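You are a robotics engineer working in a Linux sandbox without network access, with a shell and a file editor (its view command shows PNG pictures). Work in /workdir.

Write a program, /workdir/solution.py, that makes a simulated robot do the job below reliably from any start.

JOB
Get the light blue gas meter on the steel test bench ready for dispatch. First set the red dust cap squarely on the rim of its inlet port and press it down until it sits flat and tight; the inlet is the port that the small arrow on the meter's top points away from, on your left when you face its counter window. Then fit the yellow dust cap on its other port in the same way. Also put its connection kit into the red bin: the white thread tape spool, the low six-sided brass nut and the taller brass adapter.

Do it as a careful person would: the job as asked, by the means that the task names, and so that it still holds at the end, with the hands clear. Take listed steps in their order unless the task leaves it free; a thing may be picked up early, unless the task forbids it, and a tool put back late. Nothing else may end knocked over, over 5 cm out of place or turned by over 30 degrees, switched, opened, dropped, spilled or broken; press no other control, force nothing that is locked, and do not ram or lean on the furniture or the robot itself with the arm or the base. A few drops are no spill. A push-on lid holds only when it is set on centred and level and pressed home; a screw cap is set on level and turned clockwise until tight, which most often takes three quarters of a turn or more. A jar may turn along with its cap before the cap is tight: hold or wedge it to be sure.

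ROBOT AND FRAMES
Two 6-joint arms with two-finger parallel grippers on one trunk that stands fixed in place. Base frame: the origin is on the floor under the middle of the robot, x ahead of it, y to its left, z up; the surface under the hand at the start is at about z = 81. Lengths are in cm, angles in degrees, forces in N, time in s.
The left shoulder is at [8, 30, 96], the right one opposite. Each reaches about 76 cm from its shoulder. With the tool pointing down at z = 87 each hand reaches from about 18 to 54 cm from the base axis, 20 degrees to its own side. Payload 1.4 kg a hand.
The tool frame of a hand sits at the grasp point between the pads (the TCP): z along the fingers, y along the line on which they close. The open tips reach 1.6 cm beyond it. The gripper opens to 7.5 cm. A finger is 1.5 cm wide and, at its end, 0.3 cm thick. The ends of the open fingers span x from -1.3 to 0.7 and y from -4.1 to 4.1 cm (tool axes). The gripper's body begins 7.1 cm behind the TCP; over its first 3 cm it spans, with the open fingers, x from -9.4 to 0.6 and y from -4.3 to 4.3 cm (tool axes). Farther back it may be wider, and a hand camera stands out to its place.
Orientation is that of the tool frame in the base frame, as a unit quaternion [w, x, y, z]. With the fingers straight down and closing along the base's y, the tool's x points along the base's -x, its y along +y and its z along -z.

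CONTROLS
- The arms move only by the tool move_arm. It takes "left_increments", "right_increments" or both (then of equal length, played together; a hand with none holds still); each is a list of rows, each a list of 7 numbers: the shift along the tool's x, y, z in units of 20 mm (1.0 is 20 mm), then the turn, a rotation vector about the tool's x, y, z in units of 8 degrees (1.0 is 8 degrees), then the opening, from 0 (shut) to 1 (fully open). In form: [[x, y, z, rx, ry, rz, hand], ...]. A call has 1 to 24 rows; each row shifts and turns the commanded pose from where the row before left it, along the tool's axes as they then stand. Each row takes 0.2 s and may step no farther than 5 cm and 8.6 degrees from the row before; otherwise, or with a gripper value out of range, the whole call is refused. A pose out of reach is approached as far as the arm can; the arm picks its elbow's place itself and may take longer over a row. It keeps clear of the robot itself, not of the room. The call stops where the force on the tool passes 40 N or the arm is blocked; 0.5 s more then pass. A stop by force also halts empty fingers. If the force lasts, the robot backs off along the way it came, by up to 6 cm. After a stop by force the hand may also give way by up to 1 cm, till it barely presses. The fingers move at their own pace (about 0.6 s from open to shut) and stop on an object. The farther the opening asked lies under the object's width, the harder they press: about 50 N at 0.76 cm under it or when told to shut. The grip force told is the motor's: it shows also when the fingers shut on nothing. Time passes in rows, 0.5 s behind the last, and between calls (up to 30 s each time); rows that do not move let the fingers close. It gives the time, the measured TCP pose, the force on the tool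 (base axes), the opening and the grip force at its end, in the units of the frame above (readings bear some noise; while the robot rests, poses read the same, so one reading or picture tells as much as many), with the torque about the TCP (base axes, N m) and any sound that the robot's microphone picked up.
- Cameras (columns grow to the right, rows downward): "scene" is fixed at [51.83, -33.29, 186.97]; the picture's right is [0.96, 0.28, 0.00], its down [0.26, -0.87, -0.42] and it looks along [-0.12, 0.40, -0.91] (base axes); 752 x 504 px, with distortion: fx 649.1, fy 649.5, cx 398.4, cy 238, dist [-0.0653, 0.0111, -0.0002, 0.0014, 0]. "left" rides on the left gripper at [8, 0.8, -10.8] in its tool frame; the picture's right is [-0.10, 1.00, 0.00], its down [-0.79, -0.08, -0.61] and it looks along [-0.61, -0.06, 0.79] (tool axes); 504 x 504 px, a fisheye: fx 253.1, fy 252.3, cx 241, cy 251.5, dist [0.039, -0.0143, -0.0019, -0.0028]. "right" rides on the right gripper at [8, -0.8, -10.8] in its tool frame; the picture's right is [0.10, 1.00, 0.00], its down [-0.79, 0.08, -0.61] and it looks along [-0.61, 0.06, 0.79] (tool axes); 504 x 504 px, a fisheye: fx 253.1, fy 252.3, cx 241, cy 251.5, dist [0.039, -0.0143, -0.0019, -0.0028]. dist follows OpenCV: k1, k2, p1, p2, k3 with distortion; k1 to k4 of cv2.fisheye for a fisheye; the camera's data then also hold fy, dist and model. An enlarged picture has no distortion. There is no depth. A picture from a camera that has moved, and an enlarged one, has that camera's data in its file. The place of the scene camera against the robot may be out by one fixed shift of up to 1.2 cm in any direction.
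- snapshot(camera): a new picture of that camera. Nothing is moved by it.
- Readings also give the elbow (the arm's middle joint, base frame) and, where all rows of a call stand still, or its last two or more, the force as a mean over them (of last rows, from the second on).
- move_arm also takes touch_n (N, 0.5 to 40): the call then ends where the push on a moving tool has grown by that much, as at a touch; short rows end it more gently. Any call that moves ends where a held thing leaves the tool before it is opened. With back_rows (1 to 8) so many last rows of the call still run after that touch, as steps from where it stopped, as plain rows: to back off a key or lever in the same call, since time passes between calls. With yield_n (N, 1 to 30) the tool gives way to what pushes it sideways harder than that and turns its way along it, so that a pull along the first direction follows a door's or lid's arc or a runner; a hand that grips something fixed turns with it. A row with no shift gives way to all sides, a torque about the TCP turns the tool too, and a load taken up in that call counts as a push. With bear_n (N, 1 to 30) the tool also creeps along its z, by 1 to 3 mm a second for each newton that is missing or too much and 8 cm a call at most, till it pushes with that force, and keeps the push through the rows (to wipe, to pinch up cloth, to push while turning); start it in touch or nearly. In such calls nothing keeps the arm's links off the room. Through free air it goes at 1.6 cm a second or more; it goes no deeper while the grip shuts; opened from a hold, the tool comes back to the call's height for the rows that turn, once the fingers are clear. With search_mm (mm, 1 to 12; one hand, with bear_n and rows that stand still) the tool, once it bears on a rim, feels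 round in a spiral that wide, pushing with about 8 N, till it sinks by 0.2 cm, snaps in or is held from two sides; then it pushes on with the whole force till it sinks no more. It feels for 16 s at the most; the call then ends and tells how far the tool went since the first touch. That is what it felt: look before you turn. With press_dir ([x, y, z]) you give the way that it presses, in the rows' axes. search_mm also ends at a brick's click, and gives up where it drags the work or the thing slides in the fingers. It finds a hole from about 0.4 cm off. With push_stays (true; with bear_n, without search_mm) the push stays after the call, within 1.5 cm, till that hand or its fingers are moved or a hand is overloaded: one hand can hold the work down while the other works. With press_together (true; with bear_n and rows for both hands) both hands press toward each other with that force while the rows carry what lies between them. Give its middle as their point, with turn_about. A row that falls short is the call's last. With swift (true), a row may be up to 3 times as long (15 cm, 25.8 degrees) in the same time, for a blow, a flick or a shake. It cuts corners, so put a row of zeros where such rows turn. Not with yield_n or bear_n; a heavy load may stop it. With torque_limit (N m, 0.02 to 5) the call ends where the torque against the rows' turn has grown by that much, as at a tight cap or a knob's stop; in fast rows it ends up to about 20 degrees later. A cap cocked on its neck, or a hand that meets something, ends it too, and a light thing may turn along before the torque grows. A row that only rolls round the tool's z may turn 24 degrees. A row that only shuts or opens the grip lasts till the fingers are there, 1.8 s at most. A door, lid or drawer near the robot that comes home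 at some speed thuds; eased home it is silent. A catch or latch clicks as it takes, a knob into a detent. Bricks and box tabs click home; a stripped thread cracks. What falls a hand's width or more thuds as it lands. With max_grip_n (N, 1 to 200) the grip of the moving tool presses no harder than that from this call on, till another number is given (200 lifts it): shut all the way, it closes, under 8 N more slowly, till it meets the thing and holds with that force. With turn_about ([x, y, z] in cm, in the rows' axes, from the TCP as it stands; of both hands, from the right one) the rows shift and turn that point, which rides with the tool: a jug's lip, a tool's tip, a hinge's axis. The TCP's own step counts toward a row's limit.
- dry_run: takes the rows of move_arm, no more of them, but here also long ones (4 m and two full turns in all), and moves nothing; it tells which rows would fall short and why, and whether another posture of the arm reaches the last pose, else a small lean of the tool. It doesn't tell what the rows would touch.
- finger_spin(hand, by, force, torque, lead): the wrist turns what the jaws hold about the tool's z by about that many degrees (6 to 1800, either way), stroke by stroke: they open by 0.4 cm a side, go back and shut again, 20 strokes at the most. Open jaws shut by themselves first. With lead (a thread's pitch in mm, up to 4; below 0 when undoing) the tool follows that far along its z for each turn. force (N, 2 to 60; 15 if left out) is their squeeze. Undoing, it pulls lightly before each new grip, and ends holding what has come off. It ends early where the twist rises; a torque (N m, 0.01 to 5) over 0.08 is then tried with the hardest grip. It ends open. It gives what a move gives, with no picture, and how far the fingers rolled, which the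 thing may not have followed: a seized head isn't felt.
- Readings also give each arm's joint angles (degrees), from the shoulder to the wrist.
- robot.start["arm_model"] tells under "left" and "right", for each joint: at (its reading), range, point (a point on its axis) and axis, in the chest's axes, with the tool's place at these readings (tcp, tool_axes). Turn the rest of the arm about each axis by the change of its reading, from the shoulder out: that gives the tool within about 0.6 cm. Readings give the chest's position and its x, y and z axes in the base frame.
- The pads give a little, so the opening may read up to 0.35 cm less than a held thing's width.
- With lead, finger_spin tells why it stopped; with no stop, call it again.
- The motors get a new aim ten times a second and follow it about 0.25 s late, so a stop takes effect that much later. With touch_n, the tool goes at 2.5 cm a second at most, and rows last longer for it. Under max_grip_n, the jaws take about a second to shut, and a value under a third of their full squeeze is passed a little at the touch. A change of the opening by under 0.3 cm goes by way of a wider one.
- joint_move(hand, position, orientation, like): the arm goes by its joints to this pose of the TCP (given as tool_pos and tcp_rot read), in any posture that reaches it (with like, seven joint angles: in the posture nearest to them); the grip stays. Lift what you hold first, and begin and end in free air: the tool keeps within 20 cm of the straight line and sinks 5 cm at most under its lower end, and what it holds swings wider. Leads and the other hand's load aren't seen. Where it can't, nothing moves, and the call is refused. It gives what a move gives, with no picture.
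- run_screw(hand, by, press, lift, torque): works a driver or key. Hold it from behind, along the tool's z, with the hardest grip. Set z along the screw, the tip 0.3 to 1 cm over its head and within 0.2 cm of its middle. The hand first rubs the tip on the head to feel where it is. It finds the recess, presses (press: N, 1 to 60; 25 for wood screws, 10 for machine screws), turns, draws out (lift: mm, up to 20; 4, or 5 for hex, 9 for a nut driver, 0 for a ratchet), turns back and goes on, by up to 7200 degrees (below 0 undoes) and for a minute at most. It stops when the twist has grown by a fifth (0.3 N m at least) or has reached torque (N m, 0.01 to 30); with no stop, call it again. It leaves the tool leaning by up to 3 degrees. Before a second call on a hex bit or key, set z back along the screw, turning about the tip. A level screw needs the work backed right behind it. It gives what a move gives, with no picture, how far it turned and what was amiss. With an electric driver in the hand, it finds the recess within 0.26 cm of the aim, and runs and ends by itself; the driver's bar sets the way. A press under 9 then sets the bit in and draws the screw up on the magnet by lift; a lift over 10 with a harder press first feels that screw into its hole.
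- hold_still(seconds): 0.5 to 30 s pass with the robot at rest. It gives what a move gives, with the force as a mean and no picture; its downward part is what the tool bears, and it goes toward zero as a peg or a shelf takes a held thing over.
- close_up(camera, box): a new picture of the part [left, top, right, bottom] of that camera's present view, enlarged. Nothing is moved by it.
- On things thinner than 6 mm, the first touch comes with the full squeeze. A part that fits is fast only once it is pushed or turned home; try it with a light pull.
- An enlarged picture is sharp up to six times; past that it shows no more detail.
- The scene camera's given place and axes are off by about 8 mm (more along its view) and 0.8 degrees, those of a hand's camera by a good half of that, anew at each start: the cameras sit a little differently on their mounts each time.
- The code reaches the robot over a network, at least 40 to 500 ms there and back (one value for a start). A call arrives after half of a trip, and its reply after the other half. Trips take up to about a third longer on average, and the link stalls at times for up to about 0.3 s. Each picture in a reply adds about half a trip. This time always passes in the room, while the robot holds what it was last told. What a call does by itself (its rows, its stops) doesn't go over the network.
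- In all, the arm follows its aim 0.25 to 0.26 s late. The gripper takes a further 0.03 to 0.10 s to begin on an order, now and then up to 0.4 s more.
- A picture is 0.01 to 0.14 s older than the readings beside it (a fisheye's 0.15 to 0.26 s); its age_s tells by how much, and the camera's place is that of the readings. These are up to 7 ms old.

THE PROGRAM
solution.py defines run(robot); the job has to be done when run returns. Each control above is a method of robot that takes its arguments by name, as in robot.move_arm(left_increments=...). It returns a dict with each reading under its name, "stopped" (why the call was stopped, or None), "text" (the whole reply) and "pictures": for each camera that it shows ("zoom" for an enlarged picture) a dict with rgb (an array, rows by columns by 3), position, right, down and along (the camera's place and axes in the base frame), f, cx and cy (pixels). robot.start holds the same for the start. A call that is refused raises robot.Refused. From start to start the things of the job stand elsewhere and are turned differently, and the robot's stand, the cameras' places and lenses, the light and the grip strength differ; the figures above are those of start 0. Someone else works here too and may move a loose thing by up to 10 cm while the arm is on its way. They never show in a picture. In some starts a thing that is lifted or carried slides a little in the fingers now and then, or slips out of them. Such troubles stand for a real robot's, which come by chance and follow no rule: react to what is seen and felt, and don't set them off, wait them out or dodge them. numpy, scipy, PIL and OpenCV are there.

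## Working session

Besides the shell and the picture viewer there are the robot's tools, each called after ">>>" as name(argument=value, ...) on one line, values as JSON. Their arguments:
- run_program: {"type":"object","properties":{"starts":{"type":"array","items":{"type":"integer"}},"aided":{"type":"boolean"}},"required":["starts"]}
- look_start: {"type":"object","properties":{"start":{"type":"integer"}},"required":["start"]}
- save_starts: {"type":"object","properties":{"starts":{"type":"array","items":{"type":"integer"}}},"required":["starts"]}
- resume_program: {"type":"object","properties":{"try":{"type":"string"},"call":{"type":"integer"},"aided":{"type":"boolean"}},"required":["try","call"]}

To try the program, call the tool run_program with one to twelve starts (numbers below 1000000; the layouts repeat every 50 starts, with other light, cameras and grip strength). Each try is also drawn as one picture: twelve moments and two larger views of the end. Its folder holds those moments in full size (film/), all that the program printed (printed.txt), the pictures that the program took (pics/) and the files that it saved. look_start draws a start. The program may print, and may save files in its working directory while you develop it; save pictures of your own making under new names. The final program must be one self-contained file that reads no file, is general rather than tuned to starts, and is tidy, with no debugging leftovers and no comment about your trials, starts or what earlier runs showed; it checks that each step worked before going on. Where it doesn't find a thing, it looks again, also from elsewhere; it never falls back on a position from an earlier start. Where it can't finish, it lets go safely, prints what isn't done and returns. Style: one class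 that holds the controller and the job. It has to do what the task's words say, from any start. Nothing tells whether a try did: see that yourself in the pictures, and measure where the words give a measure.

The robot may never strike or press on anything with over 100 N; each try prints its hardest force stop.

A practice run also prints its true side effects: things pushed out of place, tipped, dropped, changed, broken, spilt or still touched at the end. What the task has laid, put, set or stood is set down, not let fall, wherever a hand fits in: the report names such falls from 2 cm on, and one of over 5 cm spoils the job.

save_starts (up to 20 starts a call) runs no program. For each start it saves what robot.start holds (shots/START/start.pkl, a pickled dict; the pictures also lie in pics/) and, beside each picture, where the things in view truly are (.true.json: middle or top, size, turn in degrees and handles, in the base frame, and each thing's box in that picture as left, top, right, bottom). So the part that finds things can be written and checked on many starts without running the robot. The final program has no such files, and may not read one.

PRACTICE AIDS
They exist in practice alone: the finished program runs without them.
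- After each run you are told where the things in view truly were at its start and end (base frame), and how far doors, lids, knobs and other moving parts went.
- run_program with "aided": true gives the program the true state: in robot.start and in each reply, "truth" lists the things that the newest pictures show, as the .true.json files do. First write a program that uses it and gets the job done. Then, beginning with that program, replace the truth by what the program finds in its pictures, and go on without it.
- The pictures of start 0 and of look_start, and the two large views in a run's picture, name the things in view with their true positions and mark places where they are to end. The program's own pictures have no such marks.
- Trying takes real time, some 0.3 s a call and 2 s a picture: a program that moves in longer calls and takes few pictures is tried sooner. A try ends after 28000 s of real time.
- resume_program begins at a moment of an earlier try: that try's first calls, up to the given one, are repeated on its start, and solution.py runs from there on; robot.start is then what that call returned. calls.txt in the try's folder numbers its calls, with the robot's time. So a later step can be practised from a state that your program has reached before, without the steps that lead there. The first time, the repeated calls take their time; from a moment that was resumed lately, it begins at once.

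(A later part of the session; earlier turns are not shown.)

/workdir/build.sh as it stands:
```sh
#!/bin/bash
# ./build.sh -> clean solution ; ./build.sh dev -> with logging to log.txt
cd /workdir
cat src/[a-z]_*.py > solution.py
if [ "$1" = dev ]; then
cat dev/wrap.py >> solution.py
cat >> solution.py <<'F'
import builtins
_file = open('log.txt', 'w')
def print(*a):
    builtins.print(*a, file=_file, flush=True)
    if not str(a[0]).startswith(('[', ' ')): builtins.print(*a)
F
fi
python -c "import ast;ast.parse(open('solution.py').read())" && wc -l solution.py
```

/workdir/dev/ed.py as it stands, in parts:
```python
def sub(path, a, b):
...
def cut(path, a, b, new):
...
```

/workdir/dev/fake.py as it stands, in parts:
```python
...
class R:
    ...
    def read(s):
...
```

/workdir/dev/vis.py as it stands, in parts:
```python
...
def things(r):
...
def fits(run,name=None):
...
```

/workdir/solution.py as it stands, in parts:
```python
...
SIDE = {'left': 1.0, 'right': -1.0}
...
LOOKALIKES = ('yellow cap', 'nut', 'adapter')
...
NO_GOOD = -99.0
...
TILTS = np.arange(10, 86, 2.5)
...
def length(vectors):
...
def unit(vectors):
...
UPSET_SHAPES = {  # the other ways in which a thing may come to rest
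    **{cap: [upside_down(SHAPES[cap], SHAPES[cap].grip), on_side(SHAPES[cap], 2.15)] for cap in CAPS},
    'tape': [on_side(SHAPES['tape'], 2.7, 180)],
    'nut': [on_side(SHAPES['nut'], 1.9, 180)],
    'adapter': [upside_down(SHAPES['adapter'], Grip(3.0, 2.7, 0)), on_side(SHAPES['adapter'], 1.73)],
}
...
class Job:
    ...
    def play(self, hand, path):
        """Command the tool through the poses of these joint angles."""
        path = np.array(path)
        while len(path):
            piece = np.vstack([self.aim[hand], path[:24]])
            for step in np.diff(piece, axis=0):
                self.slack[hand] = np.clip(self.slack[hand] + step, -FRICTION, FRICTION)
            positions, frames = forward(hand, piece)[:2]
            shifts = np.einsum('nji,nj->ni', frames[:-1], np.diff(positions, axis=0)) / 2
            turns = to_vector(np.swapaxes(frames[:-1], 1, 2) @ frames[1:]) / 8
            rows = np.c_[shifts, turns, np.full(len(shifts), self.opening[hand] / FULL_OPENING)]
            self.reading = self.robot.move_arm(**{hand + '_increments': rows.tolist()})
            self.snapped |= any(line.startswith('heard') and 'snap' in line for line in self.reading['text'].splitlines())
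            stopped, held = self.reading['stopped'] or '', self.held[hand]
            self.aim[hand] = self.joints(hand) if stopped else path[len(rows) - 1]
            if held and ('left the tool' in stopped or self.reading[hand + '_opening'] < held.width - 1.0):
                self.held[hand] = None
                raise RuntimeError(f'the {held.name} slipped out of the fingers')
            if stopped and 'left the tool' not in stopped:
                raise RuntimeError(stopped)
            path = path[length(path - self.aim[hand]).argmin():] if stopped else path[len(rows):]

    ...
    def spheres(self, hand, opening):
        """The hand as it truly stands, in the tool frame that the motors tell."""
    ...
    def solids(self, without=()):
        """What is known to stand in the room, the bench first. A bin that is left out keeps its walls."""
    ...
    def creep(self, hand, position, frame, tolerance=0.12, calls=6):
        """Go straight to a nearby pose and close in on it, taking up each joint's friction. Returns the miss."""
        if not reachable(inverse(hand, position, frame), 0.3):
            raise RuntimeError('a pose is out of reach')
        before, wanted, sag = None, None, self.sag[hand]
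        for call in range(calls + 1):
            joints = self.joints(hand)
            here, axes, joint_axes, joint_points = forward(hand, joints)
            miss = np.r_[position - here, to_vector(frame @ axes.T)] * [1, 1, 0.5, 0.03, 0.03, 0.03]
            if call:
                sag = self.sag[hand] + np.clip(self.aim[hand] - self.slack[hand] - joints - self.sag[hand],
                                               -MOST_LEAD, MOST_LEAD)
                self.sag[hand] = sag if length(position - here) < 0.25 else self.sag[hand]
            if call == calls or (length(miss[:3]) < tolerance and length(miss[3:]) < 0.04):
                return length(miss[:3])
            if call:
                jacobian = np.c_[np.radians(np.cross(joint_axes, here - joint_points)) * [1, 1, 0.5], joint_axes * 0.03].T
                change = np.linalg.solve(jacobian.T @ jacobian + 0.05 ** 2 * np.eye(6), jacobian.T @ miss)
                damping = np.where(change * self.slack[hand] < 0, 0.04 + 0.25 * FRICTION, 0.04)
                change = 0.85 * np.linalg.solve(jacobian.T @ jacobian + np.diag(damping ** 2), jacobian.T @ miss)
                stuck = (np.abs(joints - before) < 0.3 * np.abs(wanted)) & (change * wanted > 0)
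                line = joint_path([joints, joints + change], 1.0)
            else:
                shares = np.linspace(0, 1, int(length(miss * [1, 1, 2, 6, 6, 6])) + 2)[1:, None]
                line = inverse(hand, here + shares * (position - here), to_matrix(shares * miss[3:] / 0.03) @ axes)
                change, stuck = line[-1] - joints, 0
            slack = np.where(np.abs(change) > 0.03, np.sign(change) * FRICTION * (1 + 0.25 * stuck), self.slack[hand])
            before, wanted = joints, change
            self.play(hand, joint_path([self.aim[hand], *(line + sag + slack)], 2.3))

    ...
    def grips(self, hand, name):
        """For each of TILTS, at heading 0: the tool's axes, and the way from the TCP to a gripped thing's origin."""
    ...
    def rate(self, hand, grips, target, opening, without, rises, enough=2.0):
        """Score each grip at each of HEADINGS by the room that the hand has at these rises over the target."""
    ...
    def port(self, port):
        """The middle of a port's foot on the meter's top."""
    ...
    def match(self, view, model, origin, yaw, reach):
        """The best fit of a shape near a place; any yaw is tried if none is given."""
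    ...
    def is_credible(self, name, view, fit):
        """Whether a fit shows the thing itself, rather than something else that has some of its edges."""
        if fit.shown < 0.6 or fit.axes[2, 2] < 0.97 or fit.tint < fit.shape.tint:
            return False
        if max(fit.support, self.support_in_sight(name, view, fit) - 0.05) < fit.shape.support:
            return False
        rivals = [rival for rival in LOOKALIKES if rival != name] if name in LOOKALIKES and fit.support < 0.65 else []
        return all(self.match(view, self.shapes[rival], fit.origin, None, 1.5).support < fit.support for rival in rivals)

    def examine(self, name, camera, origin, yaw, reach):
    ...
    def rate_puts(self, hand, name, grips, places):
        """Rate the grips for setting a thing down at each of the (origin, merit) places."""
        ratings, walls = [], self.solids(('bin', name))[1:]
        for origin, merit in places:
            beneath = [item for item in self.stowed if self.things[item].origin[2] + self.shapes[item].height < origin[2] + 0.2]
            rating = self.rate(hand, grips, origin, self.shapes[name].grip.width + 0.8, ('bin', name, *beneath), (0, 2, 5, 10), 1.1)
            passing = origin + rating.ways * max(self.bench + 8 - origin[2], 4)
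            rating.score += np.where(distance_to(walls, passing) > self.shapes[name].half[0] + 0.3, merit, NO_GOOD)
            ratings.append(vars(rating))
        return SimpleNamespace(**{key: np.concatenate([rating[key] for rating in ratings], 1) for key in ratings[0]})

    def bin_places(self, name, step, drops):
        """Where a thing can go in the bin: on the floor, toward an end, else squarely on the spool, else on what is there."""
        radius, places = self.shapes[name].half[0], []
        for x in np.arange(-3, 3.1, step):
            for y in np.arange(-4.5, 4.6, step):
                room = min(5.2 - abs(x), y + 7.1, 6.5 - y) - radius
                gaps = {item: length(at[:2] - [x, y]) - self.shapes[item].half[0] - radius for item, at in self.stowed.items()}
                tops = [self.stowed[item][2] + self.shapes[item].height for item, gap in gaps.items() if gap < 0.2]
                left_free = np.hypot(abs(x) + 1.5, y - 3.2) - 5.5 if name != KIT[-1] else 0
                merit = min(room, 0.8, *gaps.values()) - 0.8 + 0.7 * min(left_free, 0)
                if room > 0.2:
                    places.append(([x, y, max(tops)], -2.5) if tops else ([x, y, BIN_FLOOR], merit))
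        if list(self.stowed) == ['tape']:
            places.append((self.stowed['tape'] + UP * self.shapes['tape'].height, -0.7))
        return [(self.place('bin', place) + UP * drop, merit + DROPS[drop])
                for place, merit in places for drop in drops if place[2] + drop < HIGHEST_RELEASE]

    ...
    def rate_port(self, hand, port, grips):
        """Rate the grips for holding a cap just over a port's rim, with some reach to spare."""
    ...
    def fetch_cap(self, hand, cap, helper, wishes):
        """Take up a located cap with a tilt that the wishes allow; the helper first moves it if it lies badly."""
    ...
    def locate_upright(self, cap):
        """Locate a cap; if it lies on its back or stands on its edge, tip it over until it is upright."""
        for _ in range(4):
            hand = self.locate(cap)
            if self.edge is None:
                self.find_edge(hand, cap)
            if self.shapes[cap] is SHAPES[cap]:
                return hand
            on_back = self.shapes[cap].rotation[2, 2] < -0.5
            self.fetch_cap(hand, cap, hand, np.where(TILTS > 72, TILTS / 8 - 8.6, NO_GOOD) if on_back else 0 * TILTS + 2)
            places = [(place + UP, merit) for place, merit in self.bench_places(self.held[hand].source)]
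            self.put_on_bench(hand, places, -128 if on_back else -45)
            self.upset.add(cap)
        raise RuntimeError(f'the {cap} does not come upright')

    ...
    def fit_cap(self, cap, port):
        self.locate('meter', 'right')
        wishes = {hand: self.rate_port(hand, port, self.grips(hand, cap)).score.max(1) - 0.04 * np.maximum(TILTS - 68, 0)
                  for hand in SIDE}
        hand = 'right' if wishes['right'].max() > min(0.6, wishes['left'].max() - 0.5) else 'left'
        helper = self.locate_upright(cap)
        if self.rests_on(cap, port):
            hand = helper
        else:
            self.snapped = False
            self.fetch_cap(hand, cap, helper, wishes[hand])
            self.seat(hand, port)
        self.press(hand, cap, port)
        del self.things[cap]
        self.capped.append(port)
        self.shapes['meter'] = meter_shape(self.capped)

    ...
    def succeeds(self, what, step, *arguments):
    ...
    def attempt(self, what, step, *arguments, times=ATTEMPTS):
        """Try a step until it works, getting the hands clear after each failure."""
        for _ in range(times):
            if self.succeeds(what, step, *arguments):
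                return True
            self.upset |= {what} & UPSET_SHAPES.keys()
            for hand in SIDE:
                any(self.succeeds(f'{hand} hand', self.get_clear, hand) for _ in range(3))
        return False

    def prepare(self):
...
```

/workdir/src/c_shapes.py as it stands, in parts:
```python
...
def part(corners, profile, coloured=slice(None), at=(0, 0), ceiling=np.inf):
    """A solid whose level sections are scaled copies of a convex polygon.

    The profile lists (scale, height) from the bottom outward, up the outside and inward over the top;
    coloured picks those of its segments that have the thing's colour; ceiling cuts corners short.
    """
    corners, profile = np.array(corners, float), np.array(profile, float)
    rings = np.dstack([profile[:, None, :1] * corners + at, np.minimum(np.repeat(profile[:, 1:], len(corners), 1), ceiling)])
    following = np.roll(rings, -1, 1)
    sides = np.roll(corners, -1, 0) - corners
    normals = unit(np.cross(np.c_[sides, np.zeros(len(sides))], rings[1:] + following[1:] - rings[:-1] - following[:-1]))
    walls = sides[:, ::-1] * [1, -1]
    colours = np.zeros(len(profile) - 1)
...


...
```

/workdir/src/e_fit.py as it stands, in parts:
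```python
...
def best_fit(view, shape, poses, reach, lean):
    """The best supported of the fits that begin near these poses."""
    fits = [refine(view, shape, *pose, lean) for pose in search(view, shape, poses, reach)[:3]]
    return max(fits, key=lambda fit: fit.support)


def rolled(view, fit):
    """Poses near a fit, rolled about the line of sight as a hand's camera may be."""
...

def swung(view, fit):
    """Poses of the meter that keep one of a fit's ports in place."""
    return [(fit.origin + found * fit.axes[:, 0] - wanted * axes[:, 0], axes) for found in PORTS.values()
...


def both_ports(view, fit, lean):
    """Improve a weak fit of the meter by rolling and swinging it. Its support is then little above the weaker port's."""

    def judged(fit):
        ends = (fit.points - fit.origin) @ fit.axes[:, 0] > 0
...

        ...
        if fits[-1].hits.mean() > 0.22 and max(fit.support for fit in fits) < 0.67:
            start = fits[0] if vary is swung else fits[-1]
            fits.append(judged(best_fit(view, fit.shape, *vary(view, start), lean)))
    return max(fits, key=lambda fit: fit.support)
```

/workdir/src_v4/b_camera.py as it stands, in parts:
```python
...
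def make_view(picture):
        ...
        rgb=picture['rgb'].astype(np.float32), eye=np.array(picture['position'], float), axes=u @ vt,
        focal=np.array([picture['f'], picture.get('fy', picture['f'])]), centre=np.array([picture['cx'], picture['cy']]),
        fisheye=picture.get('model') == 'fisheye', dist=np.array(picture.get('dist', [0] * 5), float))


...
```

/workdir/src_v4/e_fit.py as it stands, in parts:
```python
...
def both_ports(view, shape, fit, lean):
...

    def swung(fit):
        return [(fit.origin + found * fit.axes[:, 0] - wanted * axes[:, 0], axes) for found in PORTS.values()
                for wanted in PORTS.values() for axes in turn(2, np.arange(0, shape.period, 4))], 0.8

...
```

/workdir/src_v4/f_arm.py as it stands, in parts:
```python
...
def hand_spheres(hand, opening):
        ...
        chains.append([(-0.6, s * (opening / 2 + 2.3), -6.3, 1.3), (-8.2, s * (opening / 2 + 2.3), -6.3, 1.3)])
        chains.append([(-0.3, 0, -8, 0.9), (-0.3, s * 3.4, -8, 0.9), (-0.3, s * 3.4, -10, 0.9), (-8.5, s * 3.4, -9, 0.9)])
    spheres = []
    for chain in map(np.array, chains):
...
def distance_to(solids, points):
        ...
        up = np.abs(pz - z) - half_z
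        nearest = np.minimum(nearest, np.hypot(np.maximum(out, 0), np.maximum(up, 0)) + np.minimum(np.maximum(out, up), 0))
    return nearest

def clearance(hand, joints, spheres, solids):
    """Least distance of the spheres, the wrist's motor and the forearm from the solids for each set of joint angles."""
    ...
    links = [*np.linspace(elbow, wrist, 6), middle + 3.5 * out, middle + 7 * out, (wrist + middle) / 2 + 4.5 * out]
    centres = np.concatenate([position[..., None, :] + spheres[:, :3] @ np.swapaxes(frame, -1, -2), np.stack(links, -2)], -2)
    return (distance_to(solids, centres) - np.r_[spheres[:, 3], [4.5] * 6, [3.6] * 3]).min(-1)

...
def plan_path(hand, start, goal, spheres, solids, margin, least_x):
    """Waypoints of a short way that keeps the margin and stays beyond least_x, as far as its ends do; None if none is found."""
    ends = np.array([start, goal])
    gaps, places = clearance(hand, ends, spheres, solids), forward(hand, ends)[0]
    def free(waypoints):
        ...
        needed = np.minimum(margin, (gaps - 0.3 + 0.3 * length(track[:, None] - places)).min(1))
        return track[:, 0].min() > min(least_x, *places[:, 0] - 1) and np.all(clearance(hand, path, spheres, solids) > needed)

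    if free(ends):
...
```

```bash
cd /workdir; rm -rf src_v5; cp -r src src_v5; python - <<'E'
exec(open('/workdir/dev/ed.py').read())
B='/workdir/src/b_camera.py'; C='/workdir/src/c_shapes.py'; Fi='/workdir/src/e_fit.py'; A='/workdir/src/f_arm.py'
sub(B,"""        focal=np.array([picture['f'], picture.get('fy', picture['f'])]), centre=np.array([picture['cx'], picture['cy']]),
""","""        focal=np.array([picture['f'], picture.get('fy', picture['f'])]),
        centre=np.array([picture['cx'], picture['cy']]),
""")
sub(C,"""    rings = np.dstack([profile[:, None, :1] * corners + at, np.minimum(np.repeat(profile[:, 1:], len(corners), 1), ceiling)])
""","""    heights = np.minimum(np.repeat(profile[:, 1:], len(corners), 1), ceiling)
    rings = np.dstack([profile[:, None, :1] * corners + at, heights])
""")
sub(C,"""    normals = unit(np.cross(np.c_[sides, np.zeros(len(sides))], rings[1:] + following[1:] - rings[:-1] - following[:-1]))
""","""    normals = unit(np.cross(np.c_[sides, np.zeros(len(sides))], np.diff(rings + following, axis=0)))
""")
sub(Fi,'''def swung(view, fit):
''','''def swung(fit):
''')
cut(Fi,'''    """Improve a weak fit of the meter''','''    return max(fits, key=lambda fit: fit.support)

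''' if False else '''    def judged(fit):''','''    """Improve a weak fit of the meter by rolling and swinging it; its support stays near that of the weaker port."""

''')
sub(Fi,"""            start = fits[0] if vary is swung else fits[-1]
            fits.append(judged(best_fit(view, fit.shape, *vary(view, start), lean)))
""","""            poses, reach = swung(fits[0]) if vary is swung else rolled(view, fits[-1])
            fits.append(judged(best_fit(view, fit.shape, poses, reach, lean)))
""")
sub(A,"""        chains.append([(-0.3, 0, -8, 0.9), (-0.3, s * 3.4, -8, 0.9), (-0.3, s * 3.4, -10, 0.9), (-8.5, s * 3.4, -9, 0.9)])
""","""        chains.append([(x, s * y, z, 0.9) for x, y, z in ((-0.3, 0, -8), (-0.3, 3.4, -8), (-0.3, 3.4, -10),
                                                          (-8.5, 3.4, -9))])
""")
sub(A,"""        nearest = np.minimum(nearest, np.hypot(np.maximum(out, 0), np.maximum(up, 0)) + np.minimum(np.maximum(out, up), 0))
""","""        gap = np.hypot(np.maximum(out, 0), np.maximum(up, 0)) + np.minimum(np.maximum(out, up), 0)
        nearest = np.minimum(nearest, gap)
""")
sub(A,"""    centres = np.concatenate([position[..., None, :] + spheres[:, :3] @ np.swapaxes(frame, -1, -2), np.stack(links, -2)], -2)
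""","""    placed = position[..., None, :] + spheres[:, :3] @ np.swapaxes(frame, -1, -2)
    centres = np.concatenate([placed, np.stack(links, -2)], -2)
""")
sub(A,'''    """Waypoints of a short way that keeps the margin and stays beyond least_x, as far as its ends do; None if none is found."""
''','''    """Waypoints of a short way that keeps the margin and stays beyond least_x, as far as its ends do; or None."""
''')
sub(A,"""        return track[:, 0].min() > min(least_x, *places[:, 0] - 1) and np.all(clearance(hand, path, spheres, solids) > needed)
""","""        far_enough = track[:, 0].min() > min(least_x, *places[:, 0] - 1)
        return far_enough and np.all(clearance(hand, path, spheres, solids) > needed)
""")
sub(G,"""            self.snapped |= any(line.startswith('heard') and 'snap' in line for line in self.reading['text'].splitlines())
""","""            sounds = [line for line in self.reading['text'].splitlines() if line.startswith('heard')]
            self.snapped |= any('snap' in sound for sound in sounds)
""")
sub(G,"""                jacobian = np.c_[np.radians(np.cross(joint_axes, here - joint_points)) * [1, 1, 0.5], joint_axes * 0.03].T
""","""                shifts = np.radians(np.cross(joint_axes, here - joint_points))
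                jacobian = np.c_[shifts * [1, 1, 0.5], joint_axes * 0.03].T
""")
sub(G,"""        rivals = [rival for rival in LOOKALIKES if rival != name] if name in LOOKALIKES and fit.support < 0.65 else []
        return all(self.match(view, self.shapes[rival], fit.origin, None, 1.5).support < fit.support for rival in rivals)
""","""        if name not in LOOKALIKES or fit.support >= 0.65:
            return True
        rivals = [self.shapes[rival] for rival in LOOKALIKES if rival != name]
        return all(self.match(view, rival, fit.origin, None, 1.5).support < fit.support for rival in rivals)
""")
cut(G,'''        ratings, walls = [], self.solids(('bin', name))[1:]
''','''            ratings.append(vars(rating))''','''        if not places:
            raise RuntimeError(f'there is no free place for the {name}')
        model, walls, ratings = self.shapes[name], self.solids(('bin', name))[1:], []
        for origin, merit in places:
            beneath = [item for item in self.stowed
                       if self.things[item].origin[2] + self.shapes[item].height < origin[2] + 0.2]
            rating = self.rate(hand, grips, origin, model.grip.width + 0.8, ('bin', name, *beneath), (0, 2, 5, 10), 1.1)
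            passing = origin + rating.ways * max(self.bench + 8 - origin[2], 4)
            rating.score += np.where(distance_to(walls, passing) > model.half[0] + 0.3, merit, NO_GOOD)
''')
sub(G,'''        """Where a thing can go in the bin: on the floor, toward an end, else squarely on the spool, else on what is there."""
''','''        """Where a thing can go in the bin: best on the floor, else squarely on the spool, else on what is there."""
''')
sub(G,"""                gaps = {item: length(at[:2] - [x, y]) - self.shapes[item].half[0] - radius for item, at in self.stowed.items()}
""","""                gaps = {item: length(at[:2] - [x, y]) - self.shapes[item].half[0] - radius
                        for item, at in self.stowed.items()}
""")
sub(G,"""            self.fetch_cap(hand, cap, hand, np.where(TILTS > 72, TILTS / 8 - 8.6, NO_GOOD) if on_back else 0 * TILTS + 2)
""","""            wishes = np.where(TILTS > 72, TILTS / 8 - 8.6, NO_GOOD) if on_back else np.full(len(TILTS), 2.0)
            self.fetch_cap(hand, cap, hand, wishes)
""")
sub(G,"""        wishes = {hand: self.rate_port(hand, port, self.grips(hand, cap)).score.max(1) - 0.04 * np.maximum(TILTS - 68, 0)
                  for hand in SIDE}
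""","""        too_flat = 0.04 * np.maximum(TILTS - 68, 0)
        wishes = {hand: self.rate_port(hand, port, self.grips(hand, cap)).score.max(1) - too_flat for hand in SIDE}
""")
sub(G,"""            self.upset |= {what} & UPSET_SHAPES.keys()
            for hand in SIDE:
                any(self.succeeds(f'{hand} hand', self.get_clear, hand) for _ in range(3))
        return False
""","""            if what in UPSET_SHAPES:
                self.upset.add(what)
            for hand in SIDE:
                for _ in range(3):
                    if self.succeeds(f'{hand} hand', self.get_clear, hand):
                        break
        return False
""")
E
./build.sh; awk 'length>120 {print FILENAME": "FNR": "length}' solution.py; grep -n -B3 "^# -----" solution.py | grep -v "^--" | awk '{print substr($0,1,60)}' | head -60
```

```text
1503 solution.py
44-Grip = namedtuple('Grip', 'width height period')  # heigh
45-
46-
47:# -------------------------------------------------------
87-    return (degrees + period / 2) % period - period / 2
88-
89-
90:# -------------------------------------------------------
156-    return np.clip(amount, 0, 1).astype(np.float32)
157-
158-
159:# ------------------------------------------------------
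298-    'adapter': [upside_down(SHAPES['adapter'], Grip(3.0,
299-}
300-
301:# ------------------------------------------------------
426-            fits.append(judged(best_fit(view, fit.shape,
427-    return max(fits, key=lambda fit: fit.support)
428-
429:# ------------------------------------------------------
526-        shift = least_squares(misfit, shift, loss='cauch
527-    return shift if np.median(np.abs(misfit(shift))) < 2
528-
529:# ------------------------------------------------------
673-    return None
674-
675-
676:# ------------------------------------------------------
```

```bash
cd /workdir; for f in e_fit e_spot f_arm; do sed -i '1i\\' src/$f.py; done; ./build.sh; python - <<'E'
import re
s=open('/workdir/solution.py').read()
print([ (m.start(), len(m.group(1))) for m in re.finditer(r'(\n+)# -----',s)])
E
timeout 300 python dev/fake.py 1 16 2 | cut -c1-300; ./build.sh dev
```

```text
1506 solution.py
[(1908, 3), (3135, 3), (6196, 3), (14372, 3), (22098, 3), (27519, 3), (35392, 3)]
  moved tape [ 9.4 -2.4  0. ] meter yaw -118
tape: there is no room for the hand at the tape
tape: there is no room for the hand at the tape
tape: there is no room for the hand at the tape
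tape: there is no room for the hand at the tape
tape: there is no room for the hand at the tape
Not done: the tape is not in the bin
16 26s | red r pick t48h60=1.5 put t47h25=1.4 | yel r pick t35h-5=2.0 put t35h15=2.0 | nut l pick t35h-20=1.9 put t35h-5=1.1 [ 1.5 -1.5 -0. ] | ada l pick t25h10=2.0 put t25h-0=0.9 [-1.5  2.2 -0. ]
  moved tape [ 2.7 -5.1  0. ] meter yaw -122
The meter is capped and its kit is in the bin.
2 18s | red r pick t10h35=2.0 put t10h-15=2.2 | red l pick t72h-35=1.9 put t72h-20=1.9 | yel r pick t60h-5=2.0 put t60h25=2.0 | tap l pick t40h-40=0.5 put t36h0=0.7 [ 1.5 -1.5  0.2] | nut l pick t32h-5=2.0 put t32h-5=0.4 [ 1.5 -1.5  1.5] | ada l pick t32h20=2.0 put t32h-0=0.4 [-1.5  3.   1.4]
1605 solution.py
```

>>> run_program(starts=[150,151,153,157,158,160,166,168], aided=true)

```text
start 150: the program ran to its end; ended at 405 s after 236 calls; force stops 0; side effects: none; picture: runs/030_start150/film.png
truly, at the start (base frame, cm): gas meter middle [52.0, -7.0, 95.0], turned 16.0 degrees; thread tape middle [45.1, 13.1, 81.7], turned 47.0 degrees; flat-cell bin middle [59.0, 16.0, 85.0], turned 0.0 degrees; union nut middle [42.2, 30.9, 81.9], turned -73.0 degrees; brass adapter middle [52.3, 34.0, 83.0], turned -51.0 degrees; dust cap middle [46.0, -32.0, 81.8], turned -90.0 degrees; dust cap middle [48.0, -26.0, 81.8], turned -90.0 degrees; clamp button middle [39.6, 42.5, 76.7], slid to -0.0 (shut 0.0, open 0.4); flow nozzle middle [69.5, 27.0, 83.1], turned -90.0 degrees; jack knob middle [69.5, -23.0, 85.2], turned to 1079.3 degrees (shut 0.0, open 1080.0); left flap latch middle [41.4, 36.8, 58.4], slid to 0.0 (shut 0.0, open 2.0); flow nozzle middle [69.0, 20.0, 83.1], turned -70.0 degrees; worn gasket middle [68.5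, 10.0, 81.1], turned -90.0 degrees; pipe clamp middle [69.9, -51.2, 81.7], turned 110.0 degrees; gasket middle [70.0, -10.0, 81.1], turned -90.0 degrees; jack plate middle [82.0, -23.0, 89.7], slid to 2.4 (shut 0.0, open 2.4)
truly, at the end (base frame, cm): gas meter middle [52.0, -7.0, 95.0], turned 16.0 degrees; thread tape middle [61.0, 14.6, 82.1], turned 62.0 degrees; flat-cell bin middle [59.0, 16.0, 85.0], turned 0.0 degrees; union nut middle [60.4, 15.1, 83.8], turned -69.0 degrees; brass adapter middle [56.8, 19.4, 83.4], turned -66.0 degrees; clamp button middle [39.6, 42.5, 76.7], slid to -0.0 (shut 0.0, open 0.4)
truly, parts that move: clamp button slides from 0 (shut) to 4 (open) mm: -0 at the start, -0 to -0 on the way, -0 at the end; jack knob turns from 0 (shut) to 1080 (open) degrees: 1079.3 at the start, 1079.3 to 1079.3 on the way, 1079.3 at the end; left flap latch slides from 0 (shut) to 20 (open) mm: 0 at the start, 0 to 0 on the way, 0 at the end; jack plate slides from 0 (shut) to 24 (open) mm: 24 at the start, 24 to 24 on the way, 24 at the end; jack link turns from -10 (shut) to 1 (open) degrees: -0 at the start, -0 to -0 on the way, -0 at the end; jack link turns from -10 (shut) to 1 (open) degrees: -0 at the start, -0 to -0 on the way, -0 at the end; jack link turns from -10 (shut) to 1 (open) degrees: -0 at the start, -0 to -0 on the way, -0 at the end; pipe sealing head slides from 0 (shut) to 9 (open) mm: 3.3 at the start, 3.3 to 3.3 on the way, 3.3 at the end
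The meter is capped and its kit is in the bin.

start 151: the program ran to its end; ended at 533 s after 240 calls; force stops 0; side effects: none; picture: runs/030_start151/film.png
truly, at the start (base frame, cm): gas meter middle [58.1, -2.9, 95.0], turned 76.0 degrees; thread tape middle [50.0, 26.2, 81.7], turned 50.0 degrees; flat-cell bin middle [64.0, 27.2, 85.0], turned 0.0 degrees; union nut middle [52.3, 49.8, 81.9], turned -156.0 degrees; brass adapter middle [65.0, 40.3, 83.0], turned -158.0 degrees; dust cap middle [51.0, -32.0, 81.8], turned -90.0 degrees; dust cap middle [53.0, -26.0, 81.8], turned -90.0 degrees; clamp button middle [44.6, 42.5, 76.7], slid to -0.0 (shut 0.0, open 0.4); left flap latch middle [46.4, 36.8, 58.4], slid to 0.0 (shut 0.0, open 2.0); flow nozzle middle [74.0, 31.2, 83.1], turned -70.0 degrees; jack knob middle [74.5, -23.0, 85.2], turned to 1079.3 degrees (shut 0.0, open 1080.0); worn gasket middle [73.5, 21.2, 81.1], turned -90.0 degrees; flow nozzle middle [74.5, 38.2, 83.1], turned -90.0 degrees; blanking cap middle [75.0, -42.0, 81.3], turned -90.0 degrees; pipe clamp middle [74.9, -51.2, 81.7], turned 110.0 degrees
truly, at the end (base frame, cm): gas meter middle [58.1, -2.9, 95.0], turned 76.0 degrees; thread tape middle [65.6, 25.7, 82.1], turned 51.0 degrees; flat-cell bin middle [64.0, 27.2, 85.0], turned 0.0 degrees; union nut middle [65.1, 25.3, 83.8], turned 176.0 degrees; brass adapter middle [62.4, 30.4, 83.4], turned -156.0 degrees
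truly, parts that move: clamp button slides from 0 (shut) to 4 (open) mm: -0 at the start, -0 to -0 on the way, -0 at the end; left flap latch slides from 0 (shut) to 20 (open) mm: 0 at the start, 0 to 0 on the way, 0 at the end; jack knob turns from 0 (shut) to 1080 (open) degrees: 1079.3 at the start, 1079.3 to 1079.3 on the way, 1079.3 at the end; pick-up head turns from 0 (shut) to 50 (open) degrees: 0 at the start, 0 to 0 on the way, 0 at the end; jack plate slides from 0 (shut) to 24 (open) mm: 24 at the start, 24 to 24 on the way, 24 at the end; pipe sealing head slides from 0 (shut) to 9 (open) mm: 3.3 at the start, 3.3 to 3.3 on the way, 3.3 at the end; jack link turns from -10 (shut) to 1 (open) degrees: -0 at the start, -0 to -0 on the way, -0 at the end; jack link turns from -10 (shut) to 1 (open) degrees: -0 at the start, -0 to -0 on the way, -0 at the end
The meter is capped and its kit is in the bin.

start 153: the program ran to its end; ended at 453 s after 235 calls; force stops 0; side effects: none; picture: runs/030_start153/film.png
truly, at the start (base frame, cm): gas meter middle [51.7, -2.4, 95.0], turned 160.0 degrees; thread tape middle [43.0, 35.6, 81.7], turned 131.0 degrees; flat-cell bin middle [61.9, 25.0, 85.0], turned 0.0 degrees; union nut middle [48.5, 22.3, 81.9], turned -84.0 degrees; brass adapter middle [47.2, 48.7, 83.0], turned -55.0 degrees; dust cap middle [46.0, -27.0, 81.8], turned -90.0 degrees; dust cap middle [48.0, -21.0, 81.8], turned -90.0 degrees; clamp button middle [39.6, 47.5, 76.7], slid to -0.0 (shut 0.0, open 0.4); blanking cap middle [70.0, -37.0, 81.3], turned -90.0 degrees; jack knob middle [69.5, -18.0, 85.2], turned to 1079.3 degrees (shut 0.0, open 1080.0); left flap latch middle [41.4, 41.8, 58.4], slid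 to 0.0 (shut 0.0, open 2.0); flow nozzle middle [71.9, 29.0, 83.1], turned -70.0 degrees; flow nozzle middle [72.4, 36.0, 83.1], turned -90.0 degrees; pipe clamp middle [69.9, -46.2, 81.7], turned 110.0 degrees; worn gasket middle [71.4, 19.0, 81.1], turned -90.0 degrees; jack link middle [82.0, -24.6, 86.2], turned to -0.0 degrees (shut -10.0, open 1.0)
truly, at the end (base frame, cm): gas meter middle [51.7, -2.4, 95.0], turned 160.0 degrees; thread tape middle [63.0, 23.3, 82.1], turned 115.0 degrees; flat-cell bin middle [61.9, 25.0, 85.0], turned 0.0 degrees; union nut middle [63.0, 23.5, 83.8], turned -59.0 degrees; brass adapter middle [60.8, 28.2, 83.4], turned -81.0 degrees; clamp button middle [39.6, 47.5, 76.7], slid to -0.0 (shut 0.0, open 0.4); left flap latch middle [41.4, 41.8, 58.4], slid to 0.0 (shut 0.0, open 2.0)
truly, parts that move: clamp button slides from 0 (shut) to 4 (open) mm: -0 at the start, -0 to -0 on the way, -0 at the end; jack knob turns from 0 (shut) to 1080 (open) degrees: 1079.3 at the start, 1079.3 to 1079.3 on the way, 1079.3 at the end; left flap latch slides from 0 (shut) to 20 (open) mm: 0 at the start, 0 to 0 on the way, 0 at the end; jack link turns from -10 (shut) to 1 (open) degrees: -0 at the start, -0 to -0 on the way, -0 at the end; right flap latch slides from 0 (shut) to 20 (open) mm: 0 at the start, 0 to 0 on the way, 0 at the end; jack plate slides from 0 (shut) to 24 (open) mm: 24 at the start, 24 to 24 on the way, 24 at the end; pipe sealing head slides from 0 (shut) to 9 (open) mm: 3.3 at the start, 3.3 to 3.3 on the way, 3.3 at the end; pick-up head turns from 0 (shut) to 50 (open) degrees: 0 at the start, 0 to 0 on the way, 0 at the end
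The meter is capped and its kit is in the bin.

start 157: the program ran to its end; ended at 413 s after 231 calls; force stops 0; side effects: none; picture: runs/030_start157/film.png
truly, at the start (base frame, cm): gas meter middle [58.5, -10.5, 95.0], turned -90.0 degrees; thread tape middle [50.9, 9.4, 81.7], turned 60.0 degrees; flat-cell bin middle [63.4, 10.7, 85.0], turned 3.0 degrees; union nut middle [62.4, 28.2, 81.9], turned -163.0 degrees; brass adapter middle [64.1, 42.6, 83.0], turned -40.0 degrees; dust cap middle [51.0, -32.0, 81.8], turned -90.0 degrees; dust cap middle [53.0, -26.0, 81.8], turned -90.0 degrees; clamp button middle [44.6, 42.5, 76.7], slid to -0.0 (shut 0.0, open 0.4); left flap latch middle [46.4, 36.8, 58.4], slid to 0.0 (shut 0.0, open 2.0); flow nozzle middle [74.5, 25.5, 83.1], turned -90.0 degrees; jack knob middle [74.5, -23.0, 85.2], turned to 1079.3 degrees (shut 0.0, open 1080.0); flow nozzle middle [74.0, 18.5, 83.1], turned -70.0 degrees; blanking cap middle [75.0, -42.0, 81.3], turned -90.0 degrees; gasket middle [75.0, -11.5, 81.1], turned -90.0 degrees; pipe clamp middle [74.9, -51.2, 81.7], turned 110.0 degrees; worn gasket middle [73.5, 8.5, 81.1], turned -90.0 degrees
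truly, at the end (base frame, cm): gas meter middle [58.5, -10.5, 95.0], turned -90.0 degrees; thread tape middle [65.1, 8.8, 82.1], turned 83.0 degrees; flat-cell bin middle [63.4, 10.7, 85.0], turned 3.0 degrees; union nut middle [65.5, 7.7, 83.8], turned 175.0 degrees; brass adapter middle [64.1, 12.9, 83.4], turned -36.0 degrees; clamp button middle [44.6, 42.5, 76.7], slid to -0.0 (shut 0.0, open 0.4)
truly, parts that move: clamp button slides from 0 (shut) to 4 (open) mm: -0 at the start, -0 to -0 on the way, -0 at the end; left flap latch slides from 0 (shut) to 20 (open) mm: 0 at the start, 0 to 0 on the way, 0 at the end; jack knob turns from 0 (shut) to 1080 (open) degrees: 1079.3 at the start, 1079.3 to 1079.3 on the way, 1079.3 at the end; pick-up head turns from 0 (shut) to 50 (open) degrees: 0 at the start, 0 to 0 on the way, 0 at the end; jack plate slides from 0 (shut) to 24 (open) mm: 24 at the start, 24 to 24 on the way, 24 at the end; pipe sealing head slides from 0 (shut) to 9 (open) mm: 3.3 at the start, 3.3 to 3.3 on the way, 3.3 at the end; jack link turns from -10 (shut) to 1 (open) degrees: -0 at the start, -0 to -0 on the way, -0 at the end; jack link turns from -10 (shut) to 1 (open) degrees: -0 at the start, -0 to -0 on the way, -0 at the end
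The meter is capped and its kit is in the bin.

start 158: the program ran to its end; ended at 459 s after 238 calls; force stops 0; side effects: none; picture: runs/030_start158/film.png
truly, at the start (base frame, cm): gas meter middle [49.5, -13.4, 95.0], turned 92.0 degrees; thread tape middle [45.7, 16.9, 81.7], turned 159.0 degrees; flat-cell bin middle [59.0, 9.7, 85.0], turned 0.0 degrees; union nut middle [58.7, 22.7, 81.9], turned 12.0 degrees; brass adapter middle [55.1, 36.1, 83.0], turned 163.0 degrees; clamp button middle [39.6, 37.5, 76.7], slid to -0.0 (shut 0.0, open 0.4); dust cap middle [46.0, -37.0, 81.8], turned -90.0 degrees; dust cap middle [48.0, -31.0, 81.8], turned -90.0 degrees; left flap latch middle [41.4, 31.8, 58.4], slid to 0.0 (shut 0.0, open 2.0); flow nozzle middle [69.5, 20.7, 83.1], turned -90.0 degrees; flow nozzle middle [69.0, 13.7, 83.1], turned -70.0 degrees; jack knob middle [69.5, -28.0, 85.2], turned to 1079.3 degrees (shut 0.0, open 1080.0); worn gasket middle [68.5, 3.7, 81.1], turned -90.0 degrees; clamp ram middle [79.0, 41.5, 94.5], slid to 0.0 (shut -0.1, open 3.4); gasket middle [70.0, -16.3, 81.1], turned -90.0 degrees; blanking cap middle [70.0, -47.0, 81.3], turned -90.0 degrees
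truly, at the end (base frame, cm): gas meter middle [49.5, -13.4, 95.0], turned 92.0 degrees; thread tape middle [61.5, 7.7, 82.1], turned 171.0 degrees; flat-cell bin middle [59.0, 9.7, 85.0], turned 0.0 degrees; union nut middle [62.0, 7.0, 83.8], turned 56.0 degrees; brass adapter middle [57.5, 12.4, 83.4], turned 167.0 degrees; clamp button middle [39.6, 37.5, 76.7], slid to -0.0 (shut 0.0, open 0.4); dust cap middle [48.2, -19.9, 108.5], turned -154.0 degrees
truly, parts that move: clamp button slides from 0 (shut) to 4 (open) mm: -0 at the start, -0 to -0 on the way, -0 at the end; left flap latch slides from 0 (shut) to 20 (open) mm: 0 at the start, 0 to 0 on the way, 0 at the end; jack knob turns from 0 (shut) to 1080 (open) degrees: 1079.3 at the start, 1079.3 to 1079.3 on the way, 1079.3 at the end; clamp ram slides from -1 (shut) to 34 (open) mm: 0 at the start, 0 to 0 on the way, 0 at the end; pipe sealing head slides from 0 (shut) to 9 (open) mm: 3.3 at the start, 3.3 to 3.3 on the way, 3.3 at the end; jack plate slides from 0 (shut) to 24 (open) mm: 24 at the start, 24 to 24 on the way, 24 at the end; jack link turns from -10 (shut) to 1 (open) degrees: -0 at the start, -0 to -0 on the way, -0 at the end; jack link turns from -10 (shut) to 1 (open) degrees: -0 at the start, -0 to -0 on the way, -0 at the end
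adapter: the fingers missed the adapter
The meter is capped and its kit is in the bin.

start 160: the program ran to its end; ended at 475 s after 248 calls; force stops 0; side effects: none; picture: runs/030_start160/film.png
truly, at the start (base frame, cm): gas meter middle [63.7, -10.3, 95.0], turned -92.0 degrees; thread tape middle [51.7, 5.6, 81.7], turned 10.0 degrees; flat-cell bin middle [62.4, 18.6, 85.0], turned -179.0 degrees; union nut middle [52.9, 17.7, 81.9], turned -86.0 degrees; brass adapter middle [48.2, 31.0, 83.0], turned -125.0 degrees; dust cap middle [51.0, -32.0, 81.8], turned -90.0 degrees; dust cap middle [53.0, -26.0, 81.8], turned -90.0 degrees; clamp button middle [44.6, 42.5, 76.7], slid to -0.0 (shut 0.0, open 0.4); left flap latch middle [46.4, 36.8, 58.4], slid to 0.0 (shut 0.0, open 2.0); flow nozzle middle [74.5, 25.8, 83.1], turned -90.0 degrees; jack knob middle [74.5, -23.0, 85.2], turned to 1079.3 degrees (shut 0.0, open 1080.0); flow nozzle middle [74.0, 18.8, 83.1], turned -70.0 degrees; worn gasket middle [73.5, 8.8, 81.1], turned -90.0 degrees; gasket middle [75.0, -11.2, 81.1], turned -90.0 degrees; pipe clamp middle [74.9, -51.2, 81.7], turned 110.0 degrees
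truly, at the end (base frame, cm): gas meter middle [63.8, -10.3, 95.0], turned -92.0 degrees; thread tape middle [64.7, 20.6, 82.1], turned -1.0 degrees; flat-cell bin middle [62.4, 18.6, 85.0], turned -179.0 degrees; union nut middle [64.6, 20.4, 83.8], turned -89.0 degrees; brass adapter middle [61.9, 15.3, 83.4], turned -142.0 degrees; clamp button middle [44.6, 42.5, 76.7], slid to -0.0 (shut 0.0, open 0.4)
truly, parts that move: clamp button slides from 0 (shut) to 4 (open) mm: -0 at the start, -0 to -0 on the way, -0 at the end; left flap latch slides from 0 (shut) to 20 (open) mm: 0 at the start, 0 to 0 on the way, 0 at the end; jack knob turns from 0 (shut) to 1080 (open) degrees: 1079.3 at the start, 1079.3 to 1079.3 on the way, 1079.3 at the end; pick-up head turns from 0 (shut) to 50 (open) degrees: 0 at the start, 0 to 0 on the way, 0 at the end; jack plate slides from 0 (shut) to 24 (open) mm: 24 at the start, 24 to 24 on the way, 24 at the end; jack link turns from -10 (shut) to 1 (open) degrees: -0 at the start, -0 to -0 on the way, -0 at the end; jack link turns from -10 (shut) to 1 (open) degrees: -0 at the start, -0 to -0 on the way, -0 at the end; pipe sealing head slides from 0 (shut) to 9 (open) mm: 3.3 at the start, 3.3 to 3.3 on the way, 3.3 at the end
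The meter is capped and its kit is in the bin.

start 166: the program ran to its end; ended at 465 s after 231 calls; force stops 0; side effects: none; picture: runs/030_start166/film.png
truly, at the start (base frame, cm): gas meter middle [49.4, -10.6, 95.0], turned -12.0 degrees; thread tape middle [46.6, 6.3, 81.7], turned -3.0 degrees; flat-cell bin middle [59.0, 16.4, 85.0], turned 0.0 degrees; union nut middle [46.1, 21.9, 81.9], turned -141.0 degrees; brass adapter middle [58.8, 39.9, 83.0], turned -163.0 degrees; dust cap middle [46.0, -32.0, 81.8], turned -90.0 degrees; dust cap middle [48.0, -26.0, 81.8], turned -90.0 degrees; clamp button middle [39.6, 42.5, 76.7], slid to -0.0 (shut 0.0, open 0.4); flow nozzle middle [69.5, 27.4, 83.1], turned -90.0 degrees; jack knob middle [69.5, -23.0, 85.2], turned to 1079.3 degrees (shut 0.0, open 1080.0); left flap latch middle [41.4, 36.8, 58.4], slid to 0.0 (shut 0.0, open 2.0); flow nozzle middle [69.0, 20.4, 83.1], turned -70.0 degrees; blanking cap middle [70.0, -42.0, 81.3], turned -90.0 degrees; worn gasket middle [68.5, 10.4, 81.1], turned -90.0 degrees; pipe clamp middle [69.9, -51.2, 81.7], turned 110.0 degrees; gasket middle [70.0, -9.6, 81.1], turned -90.0 degrees
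truly, at the end (base frame, cm): gas meter middle [49.4, -10.6, 95.0], turned -12.0 degrees; thread tape middle [60.9, 14.5, 82.1], turned 58.0 degrees; flat-cell bin middle [59.0, 16.4, 85.0], turned 0.0 degrees; union nut middle [61.4, 14.3, 83.8], turned -125.0 degrees; brass adapter middle [56.8, 18.7, 83.4], turned -176.0 degrees; clamp button middle [39.6, 42.5, 76.7], slid to -0.0 (shut 0.0, open 0.4); dust cap middle [43.4, -7.7, 108.6], turned -129.0 degrees
truly, parts that move: clamp button slides from 0 (shut) to 4 (open) mm: -0 at the start, -0 to -0 on the way, -0 at the end; jack knob turns from 0 (shut) to 1080 (open) degrees: 1079.3 at the start, 1079.3 to 1079.3 on the way, 1079.3 at the end; left flap latch slides from 0 (shut) to 20 (open) mm: 0 at the start, 0 to 0 on the way, 0 at the end; jack link turns from -10 (shut) to 1 (open) degrees: -0 at the start, -0 to -0 on the way, -0 at the end; jack link turns from -10 (shut) to 1 (open) degrees: -0 at the start, -0 to -0 on the way, -0 at the end; jack plate slides from 0 (shut) to 24 (open) mm: 24 at the start, 24 to 24 on the way, 24 at the end; jack link turns from -10 (shut) to 1 (open) degrees: -0 at the start, -0 to -0 on the way, -0 at the end; jack link turns from -10 (shut) to 1 (open) degrees: -0 at the start, -0 to -0 on the way, -0 at the end
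The meter is capped and its kit is in the bin.

start 168: the program ran to its end; ended at 427 s after 249 calls; force stops 0; side effects: none; picture: runs/030_start168/film.png
truly, at the start (base frame, cm): gas meter middle [57.0, -17.6, 95.0], turned 180.0 degrees; thread tape middle [51.8, 6.4, 81.7], turned 35.0 degrees; flat-cell bin middle [64.0, 7.1, 85.0], turned -3.0 degrees; union nut middle [61.8, 27.2, 81.9], turned -176.0 degrees; brass adapter middle [49.4, 23.8, 83.0], turned 107.0 degrees; clamp button middle [44.6, 37.5, 76.7], slid to -0.0 (shut 0.0, open 0.4); dust cap middle [51.0, -37.0, 81.8], turned -90.0 degrees; dust cap middle [53.0, -31.0, 81.8], turned -90.0 degrees; left flap latch middle [46.4, 31.8, 58.4], slid to 0.0 (shut 0.0, open 2.0); flow nozzle middle [74.5, 19.3, 83.1], turned -90.0 degrees; flow nozzle middle [74.0, 12.3, 83.1], turned -70.0 degrees; jack knob middle [74.5, -28.0, 85.2], turned to 1079.3 degrees (shut 0.0, open 1080.0); worn gasket middle [73.5, 2.3, 81.1], turned -90.0 degrees
truly, at the end (base frame, cm): gas meter middle [57.0, -17.6, 95.0], turned 180.0 degrees; thread tape middle [65.5, 5.2, 82.1], turned 35.0 degrees; flat-cell bin middle [64.0, 7.1, 85.0], turned -3.0 degrees; union nut middle [64.8, 4.3, 83.8], turned -126.0 degrees; brass adapter middle [66.0, 9.4, 83.4], turned 125.0 degrees; clamp button middle [44.6, 37.5, 76.7], slid to -0.0 (shut 0.0, open 0.4); dust cap middle [50.5, -19.1, 108.5], turned -63.0 degrees
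truly, parts that move: clamp button slides from 0 (shut) to 4 (open) mm: -0 at the start, -0 to -0 on the way, -0 at the end; left flap latch slides from 0 (shut) to 20 (open) mm: 0 at the start, 0 to 0 on the way, 0 at the end; jack knob turns from 0 (shut) to 1080 (open) degrees: 1079.3 at the start, 1079.3 to 1079.3 on the way, 1079.3 at the end; pipe sealing head slides from 0 (shut) to 9 (open) mm: 3.3 at the start, 3.3 to 3.3 on the way, 3.3 at the end; pick-up head turns from 0 (shut) to 50 (open) degrees: 0 at the start, 0 to 0 on the way, 0 at the end; jack plate slides from 0 (shut) to 24 (open) mm: 24 at the start, 24 to 24 on the way, 24 at the end; jack link turns from -10 (shut) to 1 (open) degrees: -0 at the start, -0 to -0 on the way, -0 at the end; jack link turns from -10 (shut) to 1 (open) degrees: -0 at the start, -0 to -0 on the way, -0 at the end
The meter is capped and its kit is in the bin.
```

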